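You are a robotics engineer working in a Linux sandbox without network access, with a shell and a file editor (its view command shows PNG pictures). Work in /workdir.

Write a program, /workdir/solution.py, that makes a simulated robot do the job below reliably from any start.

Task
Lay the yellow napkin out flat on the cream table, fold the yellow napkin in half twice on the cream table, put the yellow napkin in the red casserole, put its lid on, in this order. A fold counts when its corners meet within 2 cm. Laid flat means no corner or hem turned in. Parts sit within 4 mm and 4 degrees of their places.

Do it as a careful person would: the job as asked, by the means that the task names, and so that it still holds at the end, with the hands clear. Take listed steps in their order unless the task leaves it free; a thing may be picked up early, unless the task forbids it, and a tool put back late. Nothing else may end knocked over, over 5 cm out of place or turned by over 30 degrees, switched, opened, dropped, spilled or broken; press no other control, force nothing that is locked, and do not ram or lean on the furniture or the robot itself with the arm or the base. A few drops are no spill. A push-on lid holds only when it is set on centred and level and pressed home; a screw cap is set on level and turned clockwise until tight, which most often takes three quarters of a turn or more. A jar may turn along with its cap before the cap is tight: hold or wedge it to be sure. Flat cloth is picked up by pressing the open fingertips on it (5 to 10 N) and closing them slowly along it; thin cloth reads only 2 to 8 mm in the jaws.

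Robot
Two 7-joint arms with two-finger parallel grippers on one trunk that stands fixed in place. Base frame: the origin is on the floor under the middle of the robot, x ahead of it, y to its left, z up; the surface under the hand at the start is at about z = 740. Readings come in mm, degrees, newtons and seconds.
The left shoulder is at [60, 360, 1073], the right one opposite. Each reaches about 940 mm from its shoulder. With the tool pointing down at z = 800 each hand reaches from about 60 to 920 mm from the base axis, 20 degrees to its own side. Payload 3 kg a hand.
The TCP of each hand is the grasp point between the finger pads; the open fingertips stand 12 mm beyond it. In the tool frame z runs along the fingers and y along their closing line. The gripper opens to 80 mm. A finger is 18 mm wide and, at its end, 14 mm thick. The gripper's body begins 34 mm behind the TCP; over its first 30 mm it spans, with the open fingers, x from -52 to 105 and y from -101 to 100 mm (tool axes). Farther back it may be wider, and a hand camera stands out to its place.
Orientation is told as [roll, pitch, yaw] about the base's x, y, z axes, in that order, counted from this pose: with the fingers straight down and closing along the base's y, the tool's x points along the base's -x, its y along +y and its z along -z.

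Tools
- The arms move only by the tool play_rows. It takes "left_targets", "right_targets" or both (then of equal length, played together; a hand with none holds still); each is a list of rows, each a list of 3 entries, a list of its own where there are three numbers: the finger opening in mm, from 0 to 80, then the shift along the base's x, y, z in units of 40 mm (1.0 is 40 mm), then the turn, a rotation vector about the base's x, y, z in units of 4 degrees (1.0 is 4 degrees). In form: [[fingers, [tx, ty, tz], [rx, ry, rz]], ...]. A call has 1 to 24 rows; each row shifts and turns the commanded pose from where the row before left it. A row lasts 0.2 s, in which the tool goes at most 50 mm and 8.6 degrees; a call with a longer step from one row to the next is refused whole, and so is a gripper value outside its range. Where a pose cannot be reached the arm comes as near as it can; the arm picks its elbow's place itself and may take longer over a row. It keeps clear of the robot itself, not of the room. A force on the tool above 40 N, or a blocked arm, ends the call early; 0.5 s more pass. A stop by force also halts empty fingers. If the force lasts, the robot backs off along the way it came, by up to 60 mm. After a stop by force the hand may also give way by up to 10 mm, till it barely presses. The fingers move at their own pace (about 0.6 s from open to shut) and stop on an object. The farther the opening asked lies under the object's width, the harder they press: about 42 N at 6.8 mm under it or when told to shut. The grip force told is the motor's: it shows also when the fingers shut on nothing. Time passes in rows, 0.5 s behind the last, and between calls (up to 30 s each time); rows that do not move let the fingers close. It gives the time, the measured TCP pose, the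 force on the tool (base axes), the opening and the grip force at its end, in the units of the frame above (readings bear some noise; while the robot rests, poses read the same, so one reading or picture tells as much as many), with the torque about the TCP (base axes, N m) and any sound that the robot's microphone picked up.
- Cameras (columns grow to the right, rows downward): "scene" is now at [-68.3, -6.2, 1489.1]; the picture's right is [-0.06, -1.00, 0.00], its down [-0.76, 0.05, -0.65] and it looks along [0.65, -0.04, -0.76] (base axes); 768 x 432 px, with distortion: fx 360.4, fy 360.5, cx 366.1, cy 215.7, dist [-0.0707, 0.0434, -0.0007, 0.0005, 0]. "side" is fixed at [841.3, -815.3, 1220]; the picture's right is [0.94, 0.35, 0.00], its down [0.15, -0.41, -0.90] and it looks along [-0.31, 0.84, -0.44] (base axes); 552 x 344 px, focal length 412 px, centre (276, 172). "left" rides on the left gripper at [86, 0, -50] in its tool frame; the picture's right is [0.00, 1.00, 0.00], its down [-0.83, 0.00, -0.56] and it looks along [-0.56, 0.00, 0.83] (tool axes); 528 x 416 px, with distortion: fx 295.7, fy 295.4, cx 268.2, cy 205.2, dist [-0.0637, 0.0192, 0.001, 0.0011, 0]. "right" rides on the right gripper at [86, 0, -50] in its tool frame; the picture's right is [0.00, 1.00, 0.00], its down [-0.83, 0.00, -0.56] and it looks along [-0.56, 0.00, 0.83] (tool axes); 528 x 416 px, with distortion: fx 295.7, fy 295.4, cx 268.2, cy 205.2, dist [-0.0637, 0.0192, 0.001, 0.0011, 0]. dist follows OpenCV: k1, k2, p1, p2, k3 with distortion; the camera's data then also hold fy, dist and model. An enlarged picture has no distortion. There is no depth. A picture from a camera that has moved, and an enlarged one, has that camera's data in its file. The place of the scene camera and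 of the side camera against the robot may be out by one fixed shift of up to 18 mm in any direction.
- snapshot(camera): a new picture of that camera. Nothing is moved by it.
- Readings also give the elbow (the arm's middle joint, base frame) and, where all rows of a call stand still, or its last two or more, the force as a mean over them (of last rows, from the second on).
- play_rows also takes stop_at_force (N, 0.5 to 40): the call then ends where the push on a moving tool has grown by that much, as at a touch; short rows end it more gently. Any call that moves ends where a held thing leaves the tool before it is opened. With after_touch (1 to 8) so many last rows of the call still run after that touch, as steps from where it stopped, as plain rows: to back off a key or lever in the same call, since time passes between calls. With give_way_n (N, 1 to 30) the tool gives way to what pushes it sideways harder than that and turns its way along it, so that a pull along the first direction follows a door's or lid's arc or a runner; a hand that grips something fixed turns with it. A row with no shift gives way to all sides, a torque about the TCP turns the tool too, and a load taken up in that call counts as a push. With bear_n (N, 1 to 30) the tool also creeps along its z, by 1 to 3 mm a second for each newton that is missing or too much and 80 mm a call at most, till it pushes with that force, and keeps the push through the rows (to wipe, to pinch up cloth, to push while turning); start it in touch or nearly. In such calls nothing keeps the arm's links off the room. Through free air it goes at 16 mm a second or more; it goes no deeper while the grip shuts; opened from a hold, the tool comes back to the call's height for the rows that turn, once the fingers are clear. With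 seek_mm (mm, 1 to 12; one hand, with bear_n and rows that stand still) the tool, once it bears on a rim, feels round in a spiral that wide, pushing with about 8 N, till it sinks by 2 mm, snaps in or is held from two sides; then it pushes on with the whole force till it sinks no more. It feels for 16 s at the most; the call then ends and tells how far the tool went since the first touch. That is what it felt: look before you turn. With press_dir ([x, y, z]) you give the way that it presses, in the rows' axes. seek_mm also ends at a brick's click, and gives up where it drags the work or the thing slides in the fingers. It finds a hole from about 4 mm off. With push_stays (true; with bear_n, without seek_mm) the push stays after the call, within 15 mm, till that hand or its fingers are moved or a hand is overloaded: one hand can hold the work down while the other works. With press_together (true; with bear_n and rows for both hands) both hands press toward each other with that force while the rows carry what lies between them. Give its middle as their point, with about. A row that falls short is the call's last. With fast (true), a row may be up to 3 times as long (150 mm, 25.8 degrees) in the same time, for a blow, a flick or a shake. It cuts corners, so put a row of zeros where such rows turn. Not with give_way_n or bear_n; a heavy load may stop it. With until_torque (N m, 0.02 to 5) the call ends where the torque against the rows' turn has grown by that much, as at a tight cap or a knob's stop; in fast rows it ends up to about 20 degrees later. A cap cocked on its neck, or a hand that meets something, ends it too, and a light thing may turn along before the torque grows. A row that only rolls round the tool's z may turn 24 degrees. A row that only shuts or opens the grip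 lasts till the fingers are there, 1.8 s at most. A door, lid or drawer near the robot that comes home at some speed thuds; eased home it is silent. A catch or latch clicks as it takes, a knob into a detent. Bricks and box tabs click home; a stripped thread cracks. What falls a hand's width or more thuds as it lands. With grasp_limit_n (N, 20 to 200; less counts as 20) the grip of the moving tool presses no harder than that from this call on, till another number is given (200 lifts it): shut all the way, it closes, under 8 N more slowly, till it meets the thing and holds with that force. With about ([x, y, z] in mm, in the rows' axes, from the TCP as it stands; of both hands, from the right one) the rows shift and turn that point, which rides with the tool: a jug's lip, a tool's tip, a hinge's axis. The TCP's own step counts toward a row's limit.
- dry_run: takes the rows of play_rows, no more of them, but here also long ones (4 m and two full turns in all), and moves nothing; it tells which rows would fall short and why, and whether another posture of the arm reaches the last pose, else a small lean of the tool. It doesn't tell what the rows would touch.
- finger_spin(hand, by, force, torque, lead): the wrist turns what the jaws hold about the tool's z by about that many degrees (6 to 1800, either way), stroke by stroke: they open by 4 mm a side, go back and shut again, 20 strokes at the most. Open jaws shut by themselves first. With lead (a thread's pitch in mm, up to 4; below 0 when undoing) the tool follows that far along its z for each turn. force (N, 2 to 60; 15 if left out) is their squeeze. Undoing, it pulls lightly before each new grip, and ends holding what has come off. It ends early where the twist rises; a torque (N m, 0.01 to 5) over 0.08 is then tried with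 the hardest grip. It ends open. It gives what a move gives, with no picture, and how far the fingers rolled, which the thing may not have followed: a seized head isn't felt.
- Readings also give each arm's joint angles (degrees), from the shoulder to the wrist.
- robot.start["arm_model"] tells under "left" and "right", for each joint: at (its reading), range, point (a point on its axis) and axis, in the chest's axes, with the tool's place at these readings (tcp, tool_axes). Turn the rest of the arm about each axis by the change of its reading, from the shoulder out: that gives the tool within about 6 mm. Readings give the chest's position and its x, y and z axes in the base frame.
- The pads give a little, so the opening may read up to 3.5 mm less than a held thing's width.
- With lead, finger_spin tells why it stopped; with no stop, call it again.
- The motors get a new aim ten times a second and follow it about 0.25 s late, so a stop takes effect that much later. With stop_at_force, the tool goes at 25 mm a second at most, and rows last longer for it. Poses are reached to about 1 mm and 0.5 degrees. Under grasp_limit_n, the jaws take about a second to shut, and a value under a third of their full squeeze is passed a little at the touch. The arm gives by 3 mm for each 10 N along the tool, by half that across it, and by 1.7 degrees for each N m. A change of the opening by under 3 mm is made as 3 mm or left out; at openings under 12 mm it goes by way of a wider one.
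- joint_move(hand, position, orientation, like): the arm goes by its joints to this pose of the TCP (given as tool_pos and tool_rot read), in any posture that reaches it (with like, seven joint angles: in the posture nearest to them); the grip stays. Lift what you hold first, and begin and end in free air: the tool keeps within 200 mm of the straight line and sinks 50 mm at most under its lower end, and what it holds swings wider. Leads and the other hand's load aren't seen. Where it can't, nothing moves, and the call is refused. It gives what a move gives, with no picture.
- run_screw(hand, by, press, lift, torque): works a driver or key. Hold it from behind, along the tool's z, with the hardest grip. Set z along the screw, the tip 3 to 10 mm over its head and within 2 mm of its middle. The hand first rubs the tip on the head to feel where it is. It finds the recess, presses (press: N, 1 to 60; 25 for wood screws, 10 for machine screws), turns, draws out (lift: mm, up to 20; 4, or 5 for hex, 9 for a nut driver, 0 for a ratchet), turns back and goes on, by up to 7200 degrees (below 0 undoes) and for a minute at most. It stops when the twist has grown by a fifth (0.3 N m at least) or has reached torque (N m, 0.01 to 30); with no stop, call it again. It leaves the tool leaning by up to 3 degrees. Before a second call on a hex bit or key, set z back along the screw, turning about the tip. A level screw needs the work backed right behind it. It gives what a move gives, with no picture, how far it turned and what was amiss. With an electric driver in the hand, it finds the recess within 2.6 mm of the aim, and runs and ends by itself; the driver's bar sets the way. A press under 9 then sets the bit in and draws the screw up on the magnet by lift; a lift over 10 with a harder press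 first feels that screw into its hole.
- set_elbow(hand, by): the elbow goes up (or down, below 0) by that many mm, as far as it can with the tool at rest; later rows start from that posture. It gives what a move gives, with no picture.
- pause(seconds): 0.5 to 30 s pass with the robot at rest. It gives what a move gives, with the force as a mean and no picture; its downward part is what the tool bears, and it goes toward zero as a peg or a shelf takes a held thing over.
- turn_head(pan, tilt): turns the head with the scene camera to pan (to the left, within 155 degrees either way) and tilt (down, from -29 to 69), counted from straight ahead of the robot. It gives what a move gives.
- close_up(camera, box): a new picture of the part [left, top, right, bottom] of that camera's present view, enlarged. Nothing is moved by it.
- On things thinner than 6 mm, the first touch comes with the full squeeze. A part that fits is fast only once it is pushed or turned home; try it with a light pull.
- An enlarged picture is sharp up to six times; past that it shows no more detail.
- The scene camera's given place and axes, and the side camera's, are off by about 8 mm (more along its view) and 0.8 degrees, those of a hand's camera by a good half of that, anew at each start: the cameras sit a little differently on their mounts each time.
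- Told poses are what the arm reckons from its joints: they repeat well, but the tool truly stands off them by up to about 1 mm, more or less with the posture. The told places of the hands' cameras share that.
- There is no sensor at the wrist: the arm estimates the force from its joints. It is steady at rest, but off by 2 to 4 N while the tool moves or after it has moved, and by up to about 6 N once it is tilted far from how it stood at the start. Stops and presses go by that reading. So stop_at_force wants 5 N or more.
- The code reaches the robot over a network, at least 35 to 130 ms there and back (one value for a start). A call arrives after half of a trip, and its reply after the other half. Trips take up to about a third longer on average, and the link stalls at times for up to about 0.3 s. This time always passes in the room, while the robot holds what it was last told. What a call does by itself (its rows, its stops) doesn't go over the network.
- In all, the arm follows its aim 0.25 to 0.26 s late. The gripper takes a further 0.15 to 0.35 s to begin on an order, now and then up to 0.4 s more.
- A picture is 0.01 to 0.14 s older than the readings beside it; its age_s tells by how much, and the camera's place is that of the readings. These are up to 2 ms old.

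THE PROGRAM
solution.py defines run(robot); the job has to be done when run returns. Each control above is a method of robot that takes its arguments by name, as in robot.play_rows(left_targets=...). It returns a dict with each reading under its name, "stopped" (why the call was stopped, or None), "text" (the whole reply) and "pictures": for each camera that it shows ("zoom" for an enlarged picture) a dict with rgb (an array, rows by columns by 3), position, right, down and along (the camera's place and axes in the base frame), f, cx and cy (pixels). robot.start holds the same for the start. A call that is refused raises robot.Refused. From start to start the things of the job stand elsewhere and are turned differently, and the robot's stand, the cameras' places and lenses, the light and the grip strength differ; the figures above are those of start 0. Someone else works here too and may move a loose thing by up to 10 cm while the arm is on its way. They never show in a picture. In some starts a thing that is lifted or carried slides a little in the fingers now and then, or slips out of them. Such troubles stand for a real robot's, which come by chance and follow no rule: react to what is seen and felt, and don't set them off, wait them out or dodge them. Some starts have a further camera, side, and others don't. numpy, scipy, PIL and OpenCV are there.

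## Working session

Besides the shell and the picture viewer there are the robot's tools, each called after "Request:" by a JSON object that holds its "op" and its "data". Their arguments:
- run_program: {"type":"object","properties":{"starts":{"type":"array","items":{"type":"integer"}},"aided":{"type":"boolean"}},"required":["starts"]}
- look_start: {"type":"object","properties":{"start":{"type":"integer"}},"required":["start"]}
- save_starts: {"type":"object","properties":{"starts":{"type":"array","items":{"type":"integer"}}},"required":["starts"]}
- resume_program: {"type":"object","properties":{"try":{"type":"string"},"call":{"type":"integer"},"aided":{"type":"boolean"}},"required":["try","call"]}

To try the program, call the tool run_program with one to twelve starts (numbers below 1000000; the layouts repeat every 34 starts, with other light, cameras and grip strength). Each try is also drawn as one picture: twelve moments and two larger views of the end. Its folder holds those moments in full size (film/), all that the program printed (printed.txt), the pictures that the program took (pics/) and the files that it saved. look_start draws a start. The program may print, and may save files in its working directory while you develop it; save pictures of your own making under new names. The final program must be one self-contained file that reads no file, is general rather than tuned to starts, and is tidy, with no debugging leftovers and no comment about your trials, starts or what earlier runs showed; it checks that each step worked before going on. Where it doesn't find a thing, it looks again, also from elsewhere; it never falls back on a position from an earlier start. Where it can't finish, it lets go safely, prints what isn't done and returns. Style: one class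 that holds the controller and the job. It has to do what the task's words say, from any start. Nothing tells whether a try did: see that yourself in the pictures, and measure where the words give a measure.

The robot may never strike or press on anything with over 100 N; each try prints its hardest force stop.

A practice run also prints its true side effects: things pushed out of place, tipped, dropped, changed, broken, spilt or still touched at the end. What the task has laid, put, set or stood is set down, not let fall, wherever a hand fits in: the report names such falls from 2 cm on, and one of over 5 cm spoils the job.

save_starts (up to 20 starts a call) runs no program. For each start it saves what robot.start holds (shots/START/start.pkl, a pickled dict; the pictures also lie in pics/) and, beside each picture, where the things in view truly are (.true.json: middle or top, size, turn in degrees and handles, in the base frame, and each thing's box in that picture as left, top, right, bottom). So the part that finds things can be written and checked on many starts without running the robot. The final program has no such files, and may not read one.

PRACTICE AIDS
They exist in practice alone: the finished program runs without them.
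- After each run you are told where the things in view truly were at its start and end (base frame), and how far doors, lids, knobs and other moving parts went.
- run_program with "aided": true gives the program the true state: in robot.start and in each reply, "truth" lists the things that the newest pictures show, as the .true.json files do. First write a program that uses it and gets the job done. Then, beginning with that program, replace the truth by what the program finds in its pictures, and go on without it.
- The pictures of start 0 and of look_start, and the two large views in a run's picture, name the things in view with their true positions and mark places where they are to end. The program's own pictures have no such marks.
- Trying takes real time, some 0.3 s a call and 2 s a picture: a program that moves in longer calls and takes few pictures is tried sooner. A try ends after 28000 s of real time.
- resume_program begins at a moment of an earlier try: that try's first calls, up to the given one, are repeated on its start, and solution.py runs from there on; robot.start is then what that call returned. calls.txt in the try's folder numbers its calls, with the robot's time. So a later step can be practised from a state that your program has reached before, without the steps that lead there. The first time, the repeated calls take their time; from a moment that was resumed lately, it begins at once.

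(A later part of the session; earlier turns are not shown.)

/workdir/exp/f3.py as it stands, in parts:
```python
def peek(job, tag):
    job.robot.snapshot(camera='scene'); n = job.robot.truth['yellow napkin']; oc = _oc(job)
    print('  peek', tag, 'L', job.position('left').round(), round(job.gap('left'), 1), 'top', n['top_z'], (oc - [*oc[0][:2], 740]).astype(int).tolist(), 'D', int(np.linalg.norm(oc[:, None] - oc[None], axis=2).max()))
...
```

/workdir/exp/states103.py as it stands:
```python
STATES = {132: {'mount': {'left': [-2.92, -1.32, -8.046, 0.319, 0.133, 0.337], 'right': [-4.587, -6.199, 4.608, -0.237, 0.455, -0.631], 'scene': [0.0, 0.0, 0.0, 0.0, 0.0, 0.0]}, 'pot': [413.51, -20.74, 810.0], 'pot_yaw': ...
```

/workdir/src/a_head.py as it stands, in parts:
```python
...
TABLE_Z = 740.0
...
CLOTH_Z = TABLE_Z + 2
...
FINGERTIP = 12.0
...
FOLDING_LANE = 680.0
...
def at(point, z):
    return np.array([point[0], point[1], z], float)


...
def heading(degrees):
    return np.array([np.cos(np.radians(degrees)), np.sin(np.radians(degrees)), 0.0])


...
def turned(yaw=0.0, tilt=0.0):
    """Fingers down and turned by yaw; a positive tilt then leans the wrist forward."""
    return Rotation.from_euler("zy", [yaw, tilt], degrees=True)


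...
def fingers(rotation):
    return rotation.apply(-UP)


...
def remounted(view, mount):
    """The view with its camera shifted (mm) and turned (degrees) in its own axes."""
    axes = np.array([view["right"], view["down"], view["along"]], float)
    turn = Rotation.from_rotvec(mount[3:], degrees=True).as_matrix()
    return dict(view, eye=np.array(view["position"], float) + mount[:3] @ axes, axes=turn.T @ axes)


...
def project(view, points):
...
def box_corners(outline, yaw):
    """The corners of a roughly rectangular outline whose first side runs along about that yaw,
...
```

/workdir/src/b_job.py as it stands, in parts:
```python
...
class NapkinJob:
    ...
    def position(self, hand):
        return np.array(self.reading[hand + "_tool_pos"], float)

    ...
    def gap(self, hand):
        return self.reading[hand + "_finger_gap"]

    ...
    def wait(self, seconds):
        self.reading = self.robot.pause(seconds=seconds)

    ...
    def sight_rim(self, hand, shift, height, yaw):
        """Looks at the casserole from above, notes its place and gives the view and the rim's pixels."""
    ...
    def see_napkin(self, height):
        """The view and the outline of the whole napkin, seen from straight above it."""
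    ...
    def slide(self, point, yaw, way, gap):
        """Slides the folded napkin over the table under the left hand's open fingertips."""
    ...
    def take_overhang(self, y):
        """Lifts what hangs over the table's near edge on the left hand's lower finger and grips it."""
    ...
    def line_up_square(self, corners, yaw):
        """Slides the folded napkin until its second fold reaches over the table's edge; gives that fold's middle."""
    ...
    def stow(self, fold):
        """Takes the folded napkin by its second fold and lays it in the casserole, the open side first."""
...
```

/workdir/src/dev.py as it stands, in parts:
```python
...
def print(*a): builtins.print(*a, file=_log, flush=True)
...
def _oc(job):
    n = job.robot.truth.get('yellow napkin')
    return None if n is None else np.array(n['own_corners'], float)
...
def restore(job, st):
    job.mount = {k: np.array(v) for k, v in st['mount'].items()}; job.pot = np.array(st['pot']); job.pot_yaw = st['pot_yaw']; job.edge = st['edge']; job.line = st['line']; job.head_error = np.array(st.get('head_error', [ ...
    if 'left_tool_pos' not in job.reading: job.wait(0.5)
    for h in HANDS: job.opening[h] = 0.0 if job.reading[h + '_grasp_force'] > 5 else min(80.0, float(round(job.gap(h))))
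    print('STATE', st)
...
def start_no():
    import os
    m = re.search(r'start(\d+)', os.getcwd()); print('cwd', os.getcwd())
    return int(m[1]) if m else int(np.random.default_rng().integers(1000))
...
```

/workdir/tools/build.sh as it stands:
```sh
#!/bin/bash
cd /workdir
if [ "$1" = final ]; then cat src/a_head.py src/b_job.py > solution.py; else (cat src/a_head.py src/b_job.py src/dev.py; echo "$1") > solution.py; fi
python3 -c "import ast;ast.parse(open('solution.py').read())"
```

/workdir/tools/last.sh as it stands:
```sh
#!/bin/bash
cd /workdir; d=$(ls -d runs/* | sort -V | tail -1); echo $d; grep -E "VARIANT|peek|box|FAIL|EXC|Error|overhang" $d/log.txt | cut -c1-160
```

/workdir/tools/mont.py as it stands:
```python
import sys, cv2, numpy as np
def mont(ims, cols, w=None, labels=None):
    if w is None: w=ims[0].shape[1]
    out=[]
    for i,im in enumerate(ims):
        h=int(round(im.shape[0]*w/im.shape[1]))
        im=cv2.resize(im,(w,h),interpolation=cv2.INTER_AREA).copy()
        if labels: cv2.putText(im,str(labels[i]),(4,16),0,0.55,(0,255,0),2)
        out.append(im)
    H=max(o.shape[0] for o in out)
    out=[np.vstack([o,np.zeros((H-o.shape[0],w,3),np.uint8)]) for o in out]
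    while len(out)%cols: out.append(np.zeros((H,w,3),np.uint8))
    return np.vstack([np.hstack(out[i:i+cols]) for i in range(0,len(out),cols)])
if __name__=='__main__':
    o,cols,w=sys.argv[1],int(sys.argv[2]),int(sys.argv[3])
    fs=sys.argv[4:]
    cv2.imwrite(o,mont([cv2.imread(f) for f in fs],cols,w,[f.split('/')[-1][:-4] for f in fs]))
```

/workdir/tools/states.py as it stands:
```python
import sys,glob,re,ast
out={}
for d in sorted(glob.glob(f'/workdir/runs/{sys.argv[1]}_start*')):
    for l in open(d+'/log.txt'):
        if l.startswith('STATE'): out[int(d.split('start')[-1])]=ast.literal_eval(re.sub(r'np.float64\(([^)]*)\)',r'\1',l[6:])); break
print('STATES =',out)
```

```bash
cd /workdir && grep -E "pic.*(second_fold|line_up_square|inpot)|take_overhang|overhang " runs/126_start156/log.txt | cut -c1-200; python3 tools/states.py 126 > exp/states126.py; cat > exp/f4.py <<'EOF'
def DEV(s):
    restore(s, STATES[start_no()])
    s.napkin = np.array([s.edge + 60, FOLDING_LANE, CLOTH_Z])
    corners, yaw = box_corners(s.see_napkin(300)[1], 0)
    go = s.go
    def each(hand, *ws, **k):
        if len(ws) > 7: r = go(hand, *ws, **k); peek(s, 'grip'); return r
        for w in ws:
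            r = go(hand, w, **k); peek(s, 'go')
        return r
    s.go = each
    s.stow(corners[[0, 3]].mean(axis=0))
EOF
tools/build.sh "$(cat exp/states126.py exp/f4.py)"; ls runs/126_start156/; python3 tools/pv.py 3 0 runs/126_start156/v2[3-6]*.pkl
```

```text
take_overhang 114 240  gaps 2.2 79.6 L [233.9 656.1 745.9] R [ 430.6 -478.5 1060.1]
  pic 23 call 120 second_fold open 0.26 top 772 pair 6 all 10 oc [[519, 613, 741], [514, 613, 742], [510, 616, 743], [510, 609, 744]]
  pic 24 call 126 line_up_square open 0.26 top 772 pair 7 all 11 oc [[374, 607, 741], [369, 607, 742], [366, 609, 743], [365, 602, 744]]
  overhang 26.73383575361717 31.524608826444734 -0.02759552001953125
take_overhang 130 275  gaps 3.2 79.6 L [234.  674.3 746.3] R [ 430.6 -478.5 1060.1]
  pic 26 call 140 inpot open 0.28 top 770 pair 24 all 30 oc [[345, -78, 749], [358, -98, 749], [361, -99, 749], [359, -104, 751]]
calls.txt
film
film.png
log.txt
pics
printed.txt
solution.py
v01_search_scene.pkl
v10_search_scene.pkl
v11_survey_left.pkl
v12_search_scene.pkl
v13_pick_up_right.pkl
v14_take_hanging_tip_left.pkl
v15_take_hanging_tip_left.pkl
v16_take_hanging_tip_left.pkl
v17_lay_triangle_left.pkl
v18_spread_scene.pkl
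v19_draw_in_left.pkl
v20_lay_flat_left.pkl
v21_first_fold_left.pkl
v22_line_up_strip_left.pkl
v23_second_fold_left.pkl
v24_line_up_square_left.pkl
v25_stow_scene.pkl
v26_inpot_left.pkl
v27_search_scene.pkl
v28_see_lid_left.pkl
v29_see_lid_right.pkl
```

View /workdir/view/m0.png

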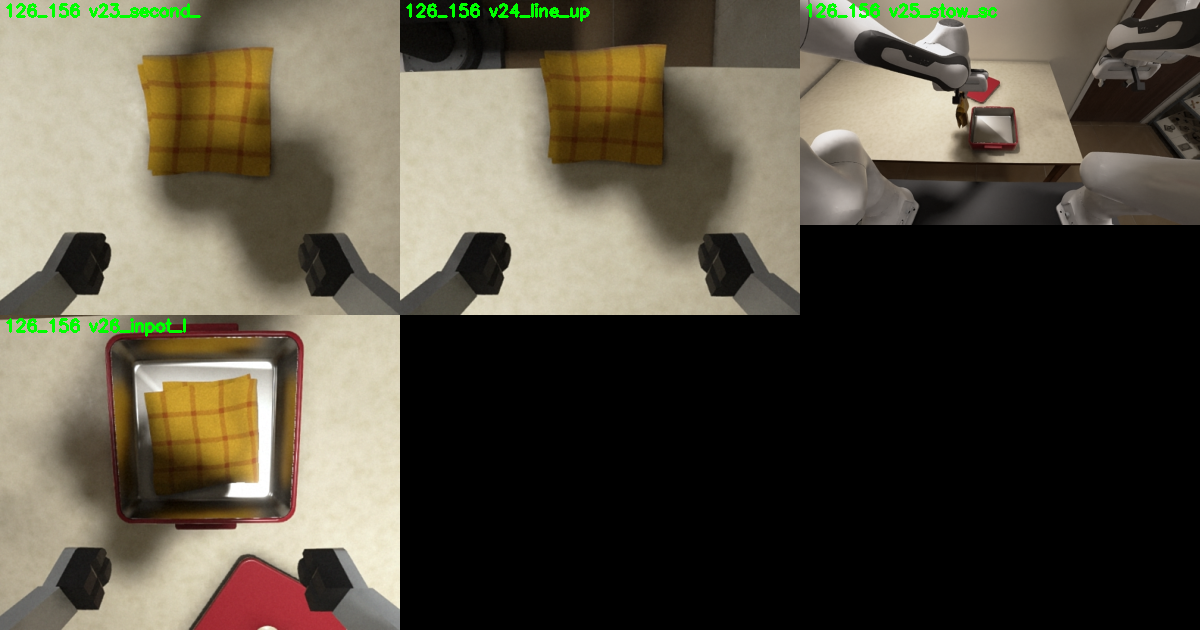

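Request:
{"op": "resume_program", "data": {"try": "126_start156", "call": 126, "aided": true}}

```text
start 156: the program ran to its end; ended at 310 s after 54 calls; force stops 0; side effects: none; picture: runs/127_start156/film.png
truly, at the start (base frame, mm): yellow napkin middle [664.0, -279.0, 746.0], its own corners [[581.0, -280.0, 741.0], [495.0, -388.0, 743.0], [684.0, -219.0, 742.0], [849.0, -196.0, 752.0]], 56% lying open; cream table top [647.0, 345.0, 740.0], turned -90.0 degrees; hot box top [415.0, -20.0, 748.0], turned -90.0 degrees; red casserole lid middle [751.0, 80.0, 763.0], turned -31.0 degrees; red casserole middle [415.0, -20.0, 775.0], turned -90.0 degrees
truly, at the end (base frame, mm): yellow napkin middle [419.0, -19.0, 752.0], its own corners [[345.0, -77.0, 749.0], [356.0, -95.0, 749.0], [361.0, -98.0, 749.0], [359.0, -103.0, 752.0]], 29% lying open; cream table top [647.0, 345.0, 740.0], turned -90.0 degrees; hot box top [415.0, -20.0, 748.0], turned -90.0 degrees; red casserole lid middle [751.0, 80.0, 763.0], turned -31.0 degrees; red casserole middle [415.0, -20.0, 775.0], turned -90.0 degrees
```

```bash
cd /workdir && tools/last.sh
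```

```text
runs/127_start156
  box [[232, 594], [376, 602], [379, 756], [223, 754]] [144. 154. 156. 160.] 0.92
  peek 4 go all 10 L [344. 674. 900.] 80.0 oc0 [374, 607, 741] rel [[-5, 0, 1], [-8, 2, 2], [-9, -5, 3]]
  peek 6 go all 10 L [208. 675. 822.] 80.0 oc0 [374, 607, 741] rel [[-5, 0, 1], [-8, 2, 2], [-9, -5, 3]]
  peek 8 go all 10 L [194. 674. 731.] 80.0 oc0 [374, 607, 741] rel [[-5, 0, 1], [-8, 2, 2], [-9, -5, 3]]
  peek 10 go all 9 L [244. 674. 732.] 80.0 oc0 [374, 607, 741] rel [[-4, 0, 1], [-8, 2, 2], [-8, -5, 3]]
  peek 12 go all 10 L [245. 674. 762.] 80.0 oc0 [374, 607, 741] rel [[-4, 0, 1], [-8, 2, 2], [-9, -5, 3]]
  peek 14 go all 10 L [241. 674. 772.] 56.0 oc0 [374, 607, 741] rel [[-4, 0, 1], [-8, 2, 2], [-9, -5, 3]]
  peek 16 grip all 13 L [234. 674. 746.] 3.2 oc0 [373, 606, 741] rel [[-5, 0, 1], [-9, 2, 2], [-12, -4, 3]]
take_overhang 16 278  gaps 3.2 79.6 L [234.4 673.8 745.9] R [ 430.6 -478.3 1060.3]
  peek 18 go all 9 L [264. 674. 805.] 3.2 oc0 [372, 605, 741] rel [[-4, 1, 1], [-9, 2, 2], [-9, -3, 3]]
  peek 20 go all 64 L [365. 674. 900.] 3.0 oc0 [324, 626, 762] rel [[6, 1, -1], [48, -10, 1], [61, -19, 5]]
  peek 22 go all 55 L [ 469.  500. 1000.] 3.0 oc0 [400, 461, 869] rel [[20, 0, -11], [35, 1, -12], [48, -27, -6]]
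  peek 24 go all 54 L [ 417.  109. 1000.] 3.0 oc0 [347, 135, 866] rel [[13, -16, -10], [22, -26, -10], [8, -54, -4]]
  peek 28 go all 49 L [ 415. -103.  980.] 3.0 oc0 [350, -67, 847] rel [[10, -20, -10], [18, -29, -11], [1, -49, -6]]
  peek 31 go all 99 L [ 416. -113.  900.] 3.0 oc0 [345, -93, 766] rel [[7, -21, -7], [19, -26, -10], [54, -81, 21]]
  peek 33 go all 119 L [ 416. -105.  885.] 3.0 oc0 [344, -81, 752] rel [[6, -28, -3], [17, -36, -3], [64, -92, 42]]
  peek 35 go all 119 L [416. -66. 864.] 3.0 oc0 [343, -85, 749] rel [[14, -26, 0], [19, -33, 0], [67, -79, 60]]
  peek 37 go all 37 L [415. -23. 830.] 3.0 oc0 [345, -84, 750] rel [[14, -21, -1], [17, -27, -1], [16, -34, 1]]
  peek 39 go all 35 L [416.   3. 800.] 3.0 oc0 [345, -78, 749] rel [[12, -19, 0], [16, -26, 0], [15, -32, 2]]
  peek 41 go all 30 L [416.  15. 783.] 3.0 oc0 [345, -76, 749] rel [[11, -19, 0], [16, -22, 0], [15, -27, 2]]
  peek 43 go all 30 L [416.  15. 783.] 16.0 oc0 [345, -77, 749] rel [[11, -18, 0], [16, -21, 0], [15, -27, 2]]
  peek 45 go all 30 L [416.  15. 783.] 16.0 oc0 [345, -77, 749] rel [[11, -18, 0], [16, -21, 0], [15, -27, 2]]
  peek 47 go all 29 L [416.  46. 783.] 16.0 oc0 [345, -77, 749] rel [[11, -18, 0], [16, -21, 0], [14, -26, 3]]
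  peek 49 go all 29 L [416.  47. 850.] 16.0 oc0 [345, -77, 749] rel [[11, -18, 0], [16, -21, 0], [14, -26, 3]]
  peek 51 go all 29 L [416.  47. 879.] 16.0 oc0 [345, -77, 749] rel [[11, -18, 0], [16, -21, 0], [14, -26, 3]]
  peek 53 go all 29 L [470. -21. 998.] 79.6 oc0 [345, -77, 749] rel [[11, -18, 0], [16, -21, 0], [14, -26, 3]]
  box [[360, -103], [512, -98], [481, 48], [339, 50]] [152. 149. 142. 155.] 0.995
```

```bash
cd /workdir && cat > exp/f6.py <<'EOF'
def pk(job, tag, lay=None):
    job.robot.snapshot(camera='scene'); n = job.robot.truth['yellow napkin']; oc = _oc(job)
    print('  peek', job.robot.n, tag, 'all', int(np.linalg.norm(oc[:, None] - oc[None], axis=2).max()), 'L', job.position('left').round(), round(job.gap('left'), 1), 'top', n['top_z'], 'oc0', oc[0].astype(int).tolist(), 'rel', (oc[1:] - oc[0]).astype(int).tolist())
def side_pic(s, tag):
    o = s.robot.snapshot(camera='scene')['pictures']['scene']
    v = remounted(o, np.zeros(6)); p = project(v, s.position('left') - [0, 0, 60])
    z = s.robot.close_up(camera='scene', box=[int(p[0] - 60), int(p[1] - 55), int(p[0] + 60), int(p[1] + 55)])['pictures']['zoom']
    cv2.imwrite(f'z_{tag}.png', z['rgb'][..., ::-1])
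def to_edge(s, turn, reach, over):
    """turn the napkin by `turn`; its middle goes `reach - over` from the edge"""
    corners, yaw = box_corners(s.see_napkin(300)[1], 0)
    mid = corners.mean(axis=0); goal = s.edge - over + reach
    s.slide(mid, yaw - turn / 2, [([s.edge + 140, FOLDING_LANE], yaw - turn / 2), ([s.edge + 140, FOLDING_LANE], turn / 2), ([goal, FOLDING_LANE], turn / 2)], 70)
    s.napkin = np.array([goal, FOLDING_LANE, CLOTH_Z])
    _, outline = s.see_napkin(300)
    corners, yaw = box_corners(outline, turn)
    print('  overhang', s.edge - outline[:, 0].min(), yaw); pk(s, 'edge')
    return corners, yaw, outline
def lay(s, yaw, way, release, offset=0, fine=True):
    here = s.position("left")
    s.go("left", (here + [30, 0, 60], turned(90, -55)), ([s.edge + 110, here[1], 920], turned(90, -15)), ([470, 500, 1030], turned(45)), step=25)
    def over(a, z): return at(s.pot + a * heading(s.pot_yaw + yaw + 90) + offset * heading(s.pot_yaw + yaw), z), turned(s.pot_yaw + yaw)
    s.go("left", over(way[0][0], 1030), step=25); s.wait(1); pk(s, 'hang'); side_pic(s, 'hang')
    if fine:
        for k, w in enumerate(way): s.go("left", over(*w), step=12); pk(s, 'lay')
    else: s.go("left", *[over(*w) for w in way], step=12); pk(s, 'lay')
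    s.go("left", *[over(a, z) + (g,) for a, z, g in release], step=12)
    view, _ = s.sight_rim("left", np.zeros(3), 270, 0); pk(s, 'pot')
    cv2.imwrite('z_pot.png', view['rgb'][..., ::-1])
def diag(s, x0, over=45, way=((-100, 960), (-105, 925), (-70, 905), (-20, 860), (20, 815), (48, 783)), release=((48, 783, 14), (58, 783, 34), (76, 783, 34), (80, 850, 34)), **k):
    restore(s, STATES[start_no()])
    s.napkin = np.array([s.edge + x0, FOLDING_LANE, CLOTH_Z])
    corners, yaw, outline = to_edge(s, -135, 105, over)
    s.take_overhang(corners[1][1]); pk(s, 'grip')
    lay(s, 45, way, release, **k)
EOF
cat > tools/x.sh <<'EOF'
#!/bin/bash
cd /workdir; tools/build.sh "$(cat exp/states103.py; sed 's/^STATES = /STATES |= /' exp/states126.py; cat exp/f6.py; echo "def DEV(s): $1")"
EOF
cat > tools/zz.py <<'EOF'
import sys, glob, cv2, numpy as np, re
ds = sorted(glob.glob('/workdir/runs/*'), key=lambda d: int(d.split('/')[-1].split('_')[0]))[-int(sys.argv[1]):]
rows = []
for d in ds:
    ims = [cv2.imread(f) for f in sorted(glob.glob(d + '/v*see*.png') + glob.glob(d + '/z_*.png'))]
    ims = [cv2.resize(i, (int(i.shape[1] * 330 / i.shape[0]), 330)) for i in ims]
    r = np.hstack(ims); cv2.putText(r, d.split('/')[-1], (4, 16), 0, 0.55, (0, 255, 0), 2); rows.append(r)
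w = max(r.shape[1] for r in rows)
rows = [np.pad(r, ((0, 0), (0, w - r.shape[1]), (0, 0))) for r in rows]
if len(rows) > 2:
    if len(rows) % 2: rows.append(rows[0] * 0)
    rows = [np.hstack(rows[i:i + 2]) for i in range(0, len(rows), 2)]
cv2.imwrite('/workdir/view/m0.png', np.vstack(rows))
EOF
chmod +x tools/x.sh; tools/x.sh 'diag(s, 60)'
```

```text
(no output)
```

Request:
{"op": "resume_program", "data": {"try": "126_start156", "call": 126, "aided": true}}

```text
start 156: the program ran to its end; ended at 323 s after 39 calls; force stops 0; side effects: none; picture: runs/128_start156/film.png
truly, at the start (base frame, mm): yellow napkin middle [664.0, -279.0, 746.0], its own corners [[581.0, -280.0, 741.0], [495.0, -388.0, 743.0], [684.0, -219.0, 742.0], [849.0, -196.0, 752.0]], 56% lying open; cream table top [647.0, 345.0, 740.0], turned -90.0 degrees; hot box top [415.0, -20.0, 748.0], turned -90.0 degrees; red casserole lid middle [751.0, 80.0, 763.0], turned -31.0 degrees; red casserole middle [415.0, -20.0, 775.0], turned -90.0 degrees
truly, at the end (base frame, mm): yellow napkin middle [408.0, -15.0, 754.0], its own corners [[334.0, 63.0, 749.0], [338.0, 48.0, 750.0], [347.0, 43.0, 751.0], [353.0, 47.0, 752.0]], 26% lying open; cream table top [647.0, 345.0, 740.0], turned -90.0 degrees; hot box top [415.0, -20.0, 748.0], turned -90.0 degrees; red casserole lid middle [751.0, 80.0, 763.0], turned -31.0 degrees; red casserole middle [415.0, -20.0, 775.0], turned -90.0 degrees
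```

```bash
cd /workdir && tools/last.sh; python3 tools/zz.py 1
```

```text
runs/128_start156
  box [[232, 594], [376, 602], [379, 756], [223, 754]] [144. 154. 156. 160.] 0.921
  box [[311, 779], [205, 686], [314, 572], [425, 680]] [141. 157. 155. 151.] 0.956
  overhang 38.987176383530766 -137.07751083374023
  peek 12 edge all 13 L [369. 679. 960.] 80.0 top 776.0 oc0 [214, 681, 736] rel [[4, 3, 2], [9, 5, 4], [5, 11, 6]]
take_overhang 16 296  gaps 3.4 79.6 L [235.1 685.5 747.6] R [ 430.8 -478.4 1060.2]
  peek 17 grip all 11 L [235. 686. 748.] 3.4 top 776.0 oc0 [217, 681, 752] rel [[3, 3, -1], [6, 5, -1], [3, 11, 0]]
  peek 21 hang all 11 L [ 486.  -92. 1030.] 3.2 top 1050.0 oc0 [483, -94, 1050] rel [[1, 1, -6], [3, 2, -9], [8, 6, -5]]
  peek 25 lay all 11 L [486. -92. 960.] 3.2 top 981.0 oc0 [483, -93, 981] rel [[1, 1, -6], [3, 2, -10], [8, 6, -6]]
  peek 27 lay all 11 L [490. -95. 925.] 3.2 top 946.0 oc0 [486, -96, 946] rel [[2, 0, -6], [4, 1, -10], [8, 6, -6]]
  peek 29 lay all 11 L [465. -70. 905.] 3.2 top 926.0 oc0 [462, -71, 926] rel [[1, 0, -6], [3, 1, -10], [8, 5, -6]]
  peek 31 lay all 11 L [430. -36. 860.] 3.2 top 881.0 oc0 [427, -37, 881] rel [[2, 0, -6], [3, 2, -10], [8, 6, -6]]
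  peek 33 lay all 11 L [402.  -6. 815.] 3.2 top 836.0 oc0 [399, -8, 836] rel [[1, 1, -6], [3, 2, -10], [8, 6, -6]]
  peek 35 lay all 11 L [382.  14. 783.] 3.2 top 804.0 oc0 [380, 13, 804] rel [[1, 0, -6], [3, 1, -10], [8, 5, -6]]
  peek 39 pot all 25 L [470. -21. 998.] 80.0 top 778.0 oc0 [334, 63, 749] rel [[4, -15, 1], [13, -20, 2], [19, -16, 3]]
```

View /workdir/view/m0.png

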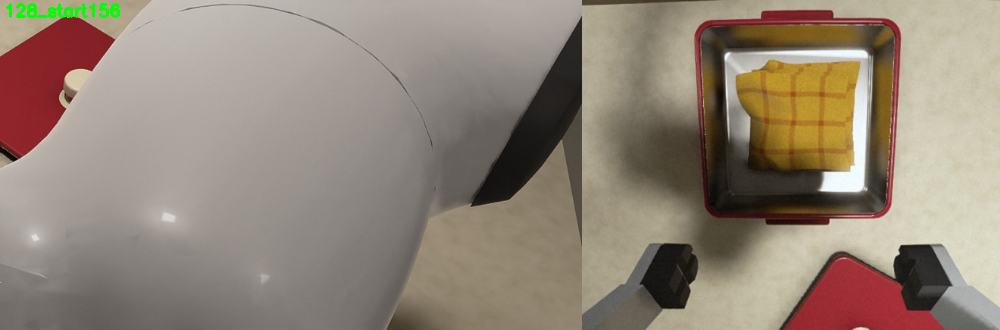

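```bash
cd /workdir && cat >> exp/f6.py <<'EOF'
def take(s, y, tilt, x=-9, z=2):
    def tip(x, z, opening=80, tilt=-75):
        rotation = turned(90, tilt); axis = fingers(rotation)
        return np.array([s.edge + x, y, TABLE_Z + z]) - FINGERTIP * axis + np.cross(axis, heading(90)) * opening / 2, rotation, opening
    s.go("left", ([s.edge + 90, y, 900], turned(90), 80), tip(-45, 40), tip(-60, -50), tip(-9, -50), step=30)
    s.go("left", tip(-9, -20), tip(-9, 2, 56), tip(x, z, 56, tilt), step=8)
    s.go("left", *[tip(x, z, opening, tilt) for opening in [48, 40, 32, 24, 16, 0, 0, 0]], step=30)
    pk(s, 'grip')
WAY = ((-82, 980), (-93, 900), (-84, 885), (-46, 864), (-2, 830), (24, 800), (36, 783))
REL = ((36, 783, 16), (36, 783, 16), (67, 783, 16), (67, 850, 16))
def foldgrip(s, x0, tilt=-75, dy=0, x=-9, z=2, way=WAY, release=REL, fine=False, **k):
    restore(s, STATES[start_no()])
    print('VARIANT', tilt, dy, x, z, k)
    s.napkin = np.array([s.edge + x0, FOLDING_LANE, CLOTH_Z])
    corners, yaw = box_corners(s.see_napkin(300)[1], 0)
    fold = corners[[0, 3]].mean(axis=0) if x0 < 100 else s.line_up_square(corners, yaw)
    pk(s, 'table')
    take(s, fold[1] + dy, tilt, x, z)
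    lay(s, 0, way, release, offset=dy, fine=fine, **k)
EOF
sed -i "s/; side_pic(s, 'hang')//; s/s.go(\"left\", (here + \[30, 0, 60\], turned(90, -55))/s.go(\"left\", (here + [30, 0, 60], turned(90, max(-55, -np.degrees(np.arccos(-fingers(s.rotation('left'))[2])))))/" exp/f6.py; tools/x.sh 'foldgrip(s, 60, tilt=-45)'
```

```text
(no output)
```

Request:
{"op": "resume_program", "data": {"try": "126_start156", "call": 126, "aided": true}}

```text
start 156: the program ran to its end; ended at 301 s after 20 calls; force stops 0; side effects: none; picture: runs/129_start156/film.png
truly, at the start (base frame, mm): yellow napkin middle [664.0, -279.0, 746.0], its own corners [[581.0, -280.0, 741.0], [495.0, -388.0, 743.0], [684.0, -219.0, 742.0], [849.0, -196.0, 752.0]], 56% lying open; cream table top [647.0, 345.0, 740.0], turned -90.0 degrees; hot box top [415.0, -20.0, 748.0], turned -90.0 degrees; red casserole lid middle [751.0, 80.0, 763.0], turned -31.0 degrees; red casserole middle [415.0, -20.0, 775.0], turned -90.0 degrees
truly, at the end (base frame, mm): yellow napkin middle [430.0, 42.0, 760.0], its own corners [[356.0, 7.0, 749.0], [362.0, 0.0, 749.0], [363.0, 4.0, 750.0], [359.0, 20.0, 752.0]], 17% lying open; cream table top [647.0, 345.0, 740.0], turned -90.0 degrees; hot box top [415.0, -20.0, 748.0], turned -90.0 degrees; red casserole lid middle [751.0, 80.0, 763.0], turned -31.0 degrees; red casserole middle [415.0, -20.0, 775.0], turned -90.0 degrees
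```

```bash
cd /workdir && tools/last.sh; tools/x.sh 'foldgrip(s, 60, dy=-32)'
```

```text
runs/129_start156
VARIANT -45 0 -9 2 {}
  box [[232, 594], [376, 602], [379, 756], [223, 754]] [144. 154. 156. 160.] 0.921
  peek 3 table all 10 L [370. 680. 960.] 80.0 top 772.0 oc0 [374, 607, 741] rel [[-5, 0, 1], [-8, 2, 2], [-9, -5, 3]]
  peek 8 grip all 11 L [238. 673. 753.] 3.2 top 771.0 oc0 [354, 594, 741] rel [[-2, 1, 1], [-8, 2, 2], [-11, -3, 3]]
  peek 13 hang all 51 L [ 415. -102. 1030.] 2.8 top 1053.0 oc0 [344, -67, 904] rel [[-5, -9, 5], [-5, -32, 14], [-12, -46, 21]]
  peek 16 lay all 18 L [416.  15. 783.] 2.8 top 807.0 oc0 [335, -65, 749] rel [[7, -8, 0], [7, -16, 0], [4, -18, 0]]
  peek 20 pot all 20 L [470. -21. 998.] 80.0 top 798.0 oc0 [356, 7, 749] rel [[6, -7, 0], [7, -3, 1], [3, 13, 3]]
```

Request:
{"op": "resume_program", "data": {"try": "126_start156", "call": 126, "aided": true}}

```text
start 156: the program ran to its end; ended at 301 s after 20 calls; force stops 0; side effects: none; picture: runs/130_start156/film.png
truly, at the start (base frame, mm): yellow napkin middle [664.0, -279.0, 746.0], its own corners [[581.0, -280.0, 741.0], [495.0, -388.0, 743.0], [684.0, -219.0, 742.0], [849.0, -196.0, 752.0]], 56% lying open; cream table top [647.0, 345.0, 740.0], turned -90.0 degrees; hot box top [415.0, -20.0, 748.0], turned -90.0 degrees; red casserole lid middle [751.0, 80.0, 763.0], turned -31.0 degrees; red casserole middle [415.0, -20.0, 775.0], turned -90.0 degrees
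truly, at the end (base frame, mm): yellow napkin middle [405.0, -22.0, 760.0], its own corners [[335.0, -58.0, 749.0], [334.0, -78.0, 749.0], [345.0, -88.0, 749.0], [325.0, -78.0, 749.0]], 23% lying open; cream table top [647.0, 345.0, 740.0], turned -90.0 degrees; hot box top [415.0, -20.0, 748.0], turned -90.0 degrees; red casserole lid middle [751.0, 80.0, 763.0], turned -31.0 degrees; red casserole middle [415.0, -20.0, 775.0], turned -90.0 degrees
```

```bash
cd /workdir && tools/last.sh; python3 tools/zz.py 2
```

```text
runs/130_start156
VARIANT -75 -32 -9 2 {}
  box [[232, 594], [376, 602], [379, 756], [223, 754]] [144. 154. 156. 160.] 0.921
  peek 3 table all 10 L [370. 680. 960.] 80.0 top 772.0 oc0 [374, 607, 741] rel [[-5, 0, 1], [-8, 2, 2], [-9, -5, 3]]
  peek 8 grip all 6 L [234. 641. 747.] 2.8 top 778.0 oc0 [375, 607, 741] rel [[-5, 0, 1], [-4, 1, 2], [0, -4, 3]]
  peek 13 hang all 34 L [ 384. -102. 1030.] 2.0 top 1035.0 oc0 [345, -91, 896] rel [[-1, 1, -5], [-24, -17, 5], [-21, -27, 0]]
  peek 16 lay all 36 L [384.  16. 782.] 2.0 top 812.0 oc0 [335, -59, 749] rel [[0, -20, 0], [11, -32, 0], [-3, -36, 0]]
  peek 20 pot all 31 L [472. -21. 998.] 79.6 top 807.0 oc0 [335, -58, 749] rel [[-1, -20, 0], [10, -30, 0], [-10, -20, 0]]
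```

View /workdir/view/m0.png

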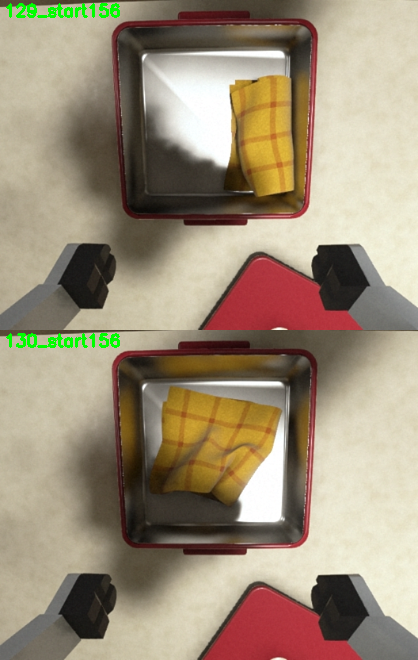

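```bash
cd /workdir && cat >> exp/f6.py <<'EOF'
WAY2 = ((-75, 980), (-75, 915), (-90, 888), (-82, 874), (-44, 855), (-2, 824), (22, 798), (34, 783))
REL2 = ((34, 783, 14), (42, 783, 30), (58, 783, 30), (58, 850, 30))
EOF
tools/x.sh 'foldgrip(s, 60, tilt=-62, way=WAY2, release=REL2, fine=True)'
```

```text
(no output)
```

Request:
{"op": "resume_program", "data": {"try": "126_start156", "call": 126, "aided": true}}

```text
start 156: the program ran to its end; ended at 304 s after 32 calls; force stops 0; side effects: none; picture: runs/131_start156/film.png
truly, at the start (base frame, mm): yellow napkin middle [664.0, -279.0, 746.0], its own corners [[581.0, -280.0, 741.0], [495.0, -388.0, 743.0], [684.0, -219.0, 742.0], [849.0, -196.0, 752.0]], 56% lying open; cream table top [647.0, 345.0, 740.0], turned -90.0 degrees; hot box top [415.0, -20.0, 748.0], turned -90.0 degrees; red casserole lid middle [751.0, 80.0, 763.0], turned -31.0 degrees; red casserole middle [415.0, -20.0, 775.0], turned -90.0 degrees
truly, at the end (base frame, mm): yellow napkin middle [420.0, -21.0, 752.0], its own corners [[351.0, -83.0, 749.0], [355.0, -95.0, 749.0], [357.0, -94.0, 750.0], [350.0, -96.0, 752.0]], 27% lying open; cream table top [647.0, 345.0, 740.0], turned -90.0 degrees; hot box top [415.0, -20.0, 748.0], turned -90.0 degrees; red casserole lid middle [751.0, 80.0, 763.0], turned -31.0 degrees; red casserole middle [415.0, -20.0, 775.0], turned -90.0 degrees
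```

```bash
cd /workdir && tools/last.sh; tools/x.sh 'foldgrip(s, 190, tilt=-62, way=WAY2, release=REL2, fine=True)'
```

```text
runs/131_start156
VARIANT -62 0 -9 2 {}
  box [[232, 594], [376, 602], [379, 756], [223, 754]] [144. 154. 156. 160.] 0.921
  peek 3 table all 10 L [370. 680. 960.] 80.0 top 772.0 oc0 [374, 607, 741] rel [[-5, 0, 1], [-8, 2, 2], [-9, -5, 3]]
  peek 8 grip all 13 L [236. 673. 751.] 3.2 top 780.0 oc0 [372, 606, 741] rel [[-5, 0, 1], [-10, 1, 2], [-12, -5, 3]]
  peek 12 hang all 41 L [ 417.  -94. 1029.] 2.8 top 1043.0 oc0 [363, -75, 885] rel [[-6, -10, 3], [-1, -14, 6], [-13, -38, 11]]
  peek 14 lay all 47 L [415. -96. 980.] 2.8 top 994.0 oc0 [362, -77, 836] rel [[-7, -12, 3], [-2, -16, 7], [-12, -44, 12]]
  peek 16 lay all 47 L [416. -95. 915.] 2.8 top 929.0 oc0 [364, -75, 770] rel [[-7, -11, 3], [-2, -17, 7], [-13, -44, 12]]
  peek 18 lay all 36 L [ 416. -110.  888.] 2.8 top 901.0 oc0 [363, -87, 750] rel [[-7, -13, -1], [-2, -18, 0], [-14, -34, 4]]
  peek 20 lay all 40 L [ 415. -103.  874.] 2.8 top 888.0 oc0 [359, -81, 749] rel [[-5, -35, 0], [-3, -36, 0], [-10, -39, 0]]
  peek 22 lay all 22 L [416. -65. 856.] 2.8 top 870.0 oc0 [353, -98, 750] rel [[5, -20, -1], [6, -20, 0], [0, -22, 0]]
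  peek 24 lay all 18 L [415. -23. 824.] 2.8 top 838.0 oc0 [354, -95, 749] rel [[4, -16, 0], [5, -16, 1], [-2, -18, 3]]
  peek 26 lay all 14 L [416.   1. 798.] 2.8 top 813.0 oc0 [353, -89, 749] rel [[4, -12, 0], [6, -12, 1], [-1, -14, 3]]
  peek 28 lay all 14 L [416.  12. 784.] 3.0 top 799.0 oc0 [352, -83, 749] rel [[3, -12, 0], [5, -12, 1], [-2, -14, 3]]
  peek 32 pot all 13 L [471. -21. 998.] 80.0 top 773.0 oc0 [351, -83, 749] rel [[4, -12, 0], [6, -11, 1], [-1, -13, 3]]
```

Request:
{"op": "resume_program", "data": {"try": "103_start138", "call": 121, "aided": true}}

```text
start 138: the program ran to its end; ended at 303 s after 38 calls; force stops 0; side effects: none; picture: runs/132_start138/film.png
truly, at the start (base frame, mm): yellow napkin middle [682.0, -289.0, 746.0], its own corners [[610.0, -296.0, 741.0], [518.0, -404.0, 743.0], [688.0, -223.0, 748.0], [869.0, -205.0, 749.0]], 54% lying open; cream table top [647.0, 345.0, 740.0], turned -90.0 degrees; hot box top [415.0, -20.0, 748.0], turned -90.0 degrees; red casserole lid middle [730.0, 27.0, 763.0], turned 17.0 degrees; red casserole middle [415.0, -20.0, 775.0], turned -90.0 degrees
truly, at the end (base frame, mm): yellow napkin middle [414.0, -23.0, 753.0], its own corners [[336.0, -85.0, 749.0], [344.0, -89.0, 750.0], [350.0, -94.0, 752.0], [344.0, -94.0, 753.0]], 27% lying open; cream table top [647.0, 345.0, 740.0], turned -90.0 degrees; hot box top [415.0, -20.0, 748.0], turned -90.0 degrees; red casserole lid middle [730.0, 27.0, 763.0], turned 17.0 degrees; red casserole middle [415.0, -20.0, 775.0], turned -90.0 degrees
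```

```bash
cd /workdir && tools/last.sh; python3 tools/zz.py 2
```

```text
runs/132_start138
VARIANT -62 0 -9 2 {}
  box [[369, 604], [519, 612], [516, 769], [364, 757]] [150. 157. 153. 153.] 0.951
  box [[226, 598], [374, 599], [379, 754], [228, 753]] [147. 155. 151. 155.] 0.957
  overhang 25.878065210614807 29.5254747748628 0.038487695157527924
  peek 9 table all 12 L [368. 680. 959.] 80.0 top 754.0 oc0 [373, 598, 741] rel [[-4, 3, 1], [-7, 10, 2], [-10, 3, 2]]
  peek 14 grip all 12 L [236. 675. 751.] 3.5 top 766.0 oc0 [373, 598, 741] rel [[-4, 3, 1], [-7, 10, 2], [-11, 4, 3]]
  peek 18 hang all 56 L [ 415.  -95. 1029.] 3.0 top 1041.0 oc0 [340, -84, 889] rel [[6, -5, 0], [14, -9, 3], [10, -53, 16]]
  peek 20 lay all 51 L [415. -94. 980.] 3.0 top 992.0 oc0 [341, -84, 840] rel [[6, -5, -1], [14, -9, 3], [7, -48, 16]]
  peek 22 lay all 40 L [415. -95. 915.] 3.0 top 927.0 oc0 [341, -86, 775] rel [[6, -5, -1], [15, -9, 3], [2, -37, 16]]
  peek 24 lay all 28 L [ 414. -110.  888.] 3.0 top 900.0 oc0 [341, -96, 749] rel [[5, -6, 0], [14, -9, 2], [-2, -25, 14]]
  peek 26 lay all 26 L [ 414. -102.  874.] 3.0 top 886.0 oc0 [338, -95, 749] rel [[8, -8, 0], [14, -14, 0], [2, -26, 2]]
  peek 28 lay all 17 L [415. -64. 856.] 3.0 top 868.0 oc0 [338, -103, 749] rel [[8, -3, 1], [14, -10, 1], [7, -15, 0]]
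  peek 30 lay all 18 L [415. -22. 823.] 3.0 top 835.0 oc0 [338, -97, 749] rel [[8, -3, 0], [15, -10, 2], [8, -13, 3]]
  peek 32 lay all 18 L [415.   2. 798.] 3.0 top 810.0 oc0 [338, -92, 749] rel [[8, -3, 0], [15, -10, 3], [8, -10, 4]]
  peek 34 lay all 16 L [414.  14. 784.] 3.2 top 796.0 oc0 [336, -85, 749] rel [[8, -3, 1], [14, -9, 3], [8, -8, 4]]
  peek 38 pot all 16 L [470. -20. 997.] 80.0 top 774.0 oc0 [336, -85, 749] rel [[8, -4, 1], [14, -9, 3], [8, -9, 4]]
```

View /workdir/view/m0.png

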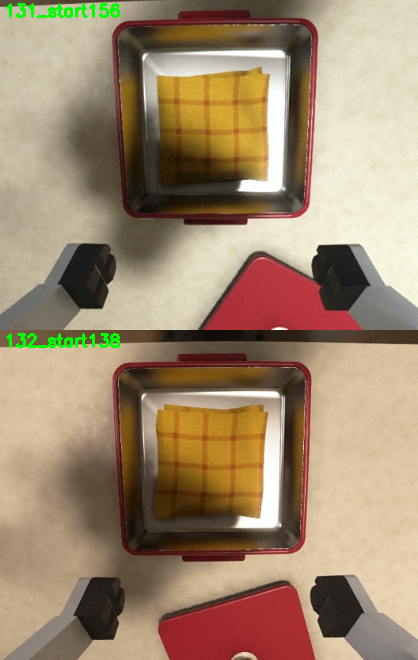

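```bash
cd /workdir && grep -vE "^  pic.*(take_hanging|search)|^pinch|^pull" runs/126_start165/log.txt | cut -c1-190 | sed -n 12,75p
```

```text
  pic 19 call 76 draw_in open 0.79 top 744 pair 251 all 375 oc [[462, 255, 741], [238, 262, 668], [234, 541, 670], [475, 543, 741]]
draw_in 84 161  
  pic 20 call 86 lay_flat open 1.0 top 745 pair 292 all 415 oc [[596, 260, 741], [303, 249, 741], [295, 541, 741], [593, 546, 741]]
lay_flat 86 165  
  pic 21 call 102 first_fold open 0.51 top 755 pair 7 all 296 oc [[362, 249, 743], [363, 256, 743], [364, 544, 742], [358, 545, 741]]
  box [[361, 247], [507, 254], [506, 558], [359, 548]] [146. 304. 148. 301.] 0.989
  tops [12, 2]
first_fold 102 209   q [8, 2, -11, 126, -1, 78, -3] [-10, -28, -7, 148, -4, 60, -14]
STOP 105 214 stopped in row 1 (left hand): the force on the tool passed its limit at 40 N (the readings are from after the stop); the commanded pose is now the mea
Starting over with the napkin: stopped in row 1 (left hand): the force on the tool passed its limit at 40 N (the readings are from after the stop); the commanded pose is now the measured one
let_go 111 221  
  pic 23 call 115 pick_up open 0.51 top 755 pair 7 all 295 oc [[363, 250, 743], [364, 256, 743], [365, 544, 742], [358, 545, 741]]
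pick_up 123 246 right 
take_hanging_tip 136 267 307.83391696777534 gaps 1.7 2.6 L [ 573.9  -46.9 1028.6] R [ 520.   -60.4 1309.9] q [42, 19, -18, 118, 105, 70, -136] [20, 2, 13, 81, 0, 98, 33]
hand_over 139 273 left 
take_hanging_tip 154 296 338.97004309563977 gaps 1.7 1.8 L [ 520.4   60.1 1310. ] R [563.2 110.9 996.6] q [34, 1, -1, 82, 0, 97, 73] [39, 25, -8, 113, 109, 64, -138]
  pic 30 call 160 lay_triangle open 0.55 top 788 pair 196 all 270 oc [[316, 262, 769], [566, 359, 741], [366, 442, 742], [402, 466, 741]]
lay_triangle 160 315  
  pic 31 call 173 spread open 0.13 top 1065 pair 236 all 382 oc [[540, 254, 1045], [549, 533, 1009], [532, 533, 784], [547, 302, 814]]
spread 177 355 True  q [-7, 7, -22, 131, 17, 77, -134] [-11, -28, -7, 148, -3, 60, -15]
  pic 32 call 179 draw_in open 0.71 top 761 pair 243 all 360 oc [[226, 306, 640], [236, 532, 666], [466, 554, 741], [427, 268, 744]]
draw_in 186 378  
  pic 33 call 188 lay_flat open 0.97 top 757 pair 290 all 419 oc [[293, 261, 741], [295, 551, 741], [592, 555, 741], [589, 280, 744]]
FAIL lay_flat 188 382 RuntimeError('the napkin does not lie flat')
Starting over with the napkin: the napkin does not lie flat.
let_go 194 390  
  pic 35 call 198 pick_up open 0.97 top 757 pair 290 all 419 oc [[293, 261, 741], [295, 551, 741], [592, 555, 741], [589, 280, 744]]
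pick_up 206 418 right 
take_hanging_tip 218 438 356.6910492110078 gaps 1.8 2.3 L [514.3 -24.9 975.8] R [ 520.   -59.7 1311. ] q [43, 17, -18, 130, 108, 72, -145] [6, 2, 28, 81, -1, 98, 34]
  pic 39 call 224 lay_triangle open 0.45 top 778 pair 269 all 374 oc [[324, 258, 740], [486, 413, 744], [311, 632, 741], [499, 439, 741]]
lay_triangle 224 453  
take_hanging_tip 238 475 361.37474376281017 gaps 2.0 2.3 L [539.9 -28.9 972.1] R [ 520.1  -59.9 1310.1] q [42, 20, -18, 125, 108, 73, -144] [20, 2, 13, 81, 0, 97, 73]
  pic 43 call 244 lay_triangle open 0.5 top 769 pair 273 all 371 oc [[325, 261, 740], [509, 421, 744], [308, 632, 741], [518, 458, 745]]
lay_triangle 244 492  
take_hanging_tip 258 518 364.1663794733157 gaps 2.0 2.3 L [588.6 -89.  974. ] R [ 519.6  -59.9 1309.8] q [43, 30, -17, 111, 110, 70, -138] [33, 1, 0, 82, 0, 97, 113]
  pic 47 call 264 lay_triangle open 0.55 top 766 pair 266 all 378 oc [[328, 260, 740], [492, 443, 741], [311, 638, 745], [530, 456, 745]]
lay_triangle 264 537  
  pic 48 call 277 spread open 0.11 top 1046 pair 222 all 368 oc [[547, 257, 1009], [533, 273, 788], [562, 553, 791], [548, 555, 1012]]
spread 281 580 True  q [-8, 9, -23, 128, 16, 78, -136] [10, -30, -26, 148, -15, 61, -6]
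  pic 49 call 283 draw_in open 0.81 top 746 pair 243 all 388 oc [[236, 254, 667], [467, 257, 741], [470, 555, 741], [239, 545, 669]]
draw_in 290 601  
  pic 50 call 292 lay_flat open 1.0 top 746 pair 295 all 424 oc [[299, 250, 744], [595, 262, 741], [592, 556, 741], [295, 545, 741]]
lay_flat 292 605  
  pic 51 call 308 first_fold open 0.52 top 757 pair 11 all 306 oc [[362, 248, 744], [360, 258, 742], [365, 554, 741], [361, 544, 741]]
  box [[358, 246], [506, 259], [507, 564], [362, 558]] [149. 305. 145. 312.] 0.985
  tops [15, 8]
FAIL first_fold 308 651 RuntimeError("the fold's corners do not meet")
Starting over with the napkin: the fold's corners do not meet.
let_go 314 659  
  pic 53 call 318 pick_up open 0.52 top 757 pair 11 all 306 oc [[362, 248, 744], [360, 258, 742], [365, 554, 741], [361, 544, 741]]
pick_up 326 684 right 
take_hanging_tip 338 703 359.40284886495067 gaps 1.7 2.3 L [531.8 -67.1 972.1] R [ 520.4  -59.6 1309.9] q [43, 21, -14, 123, 111, 69, -144] [21, 2, 12, 81, 0, 98, 33]
  pic 57 call 344 lay_triangle open 0.5 top 767 pair 238 all 355 oc [[307, 279, 740], [529, 448, 741], [315, 634, 756], [423, 487, 742]]
lay_triangle 344 718  
  pic 58 call 357 spread open 0.11 top 1045 pair 227 all 367 oc [[543, 258, 1007], [539, 558, 1008], [527, 547, 782], [564, 281, 791]]
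spread 361 762 True  q [-11, 8, -20, 129, 16, 78, -135] [-17, -27, 0, 148, 0, 59, -18]
  pic 59 call 363 draw_in open 0.82 top 748 pair 244 all 383 oc [[235, 261, 667], [241, 550, 666], [473, 552, 741], [465, 262, 742]]
draw_in 370 786  
  pic 60 call 372 lay_flat open 1.0 top 751 pair 295 all 421 oc [[297, 254, 741], [290, 549, 742], [591, 555, 741], [592, 266, 744]]
lay_flat 372 789  
  pic 61 call 389 first_fold open 0.53 top 755 pair 6 all 299 oc [[364, 247, 741], [359, 543, 744], [358, 546, 743], [364, 253, 741]]
  box [[361, 247], [508, 252], [508, 555], [354, 548]] [147. 304. 153. 301.] 0.992
  tops [10, 10]
first_fold 389 838   q [8, 2, -11, 126, -2, 78, -3] [-3, -28, -14, 148, -8, 60, -11]
```

```bash
cd /workdir && sed -n 100,108p runs/126_start165/calls.txt; grep -l "passed its limit" runs/1[0-9][0-9]_*/log.txt runs/09*/log.txt | head -20; grep -h "passed its limit" runs/1[0-9][0-9]_*/log.txt runs/09*/log.txt | cut -c1-90; cat runs/126_start165/printed.txt | head
```

```text
100 205.7 s pause
101 209.2 s play_rows
102 209.3 s snapshot
103 211.7 s play_rows
104 212.8 s play_rows
105 213.6 s play_rows
106 214.5 s play_rows
107 215.5 s play_rows
108 216.4 s play_rows
runs/126_start165/log.txt
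runs/095_start105/log.txt
runs/097_start127/log.txt
STOP 105 214 stopped in row 1 (left hand): the force on the tool passed its limit at 40 N 
Starting over with the napkin: stopped in row 1 (left hand): the force on the tool passed 
STOP 351 660 stopped in row 3 (right hand): the force on the tool passed its limit at 40 N
STOP 38 58 stopped in row 1 (right hand): the force on the tool passed its limit at 40 N (
```

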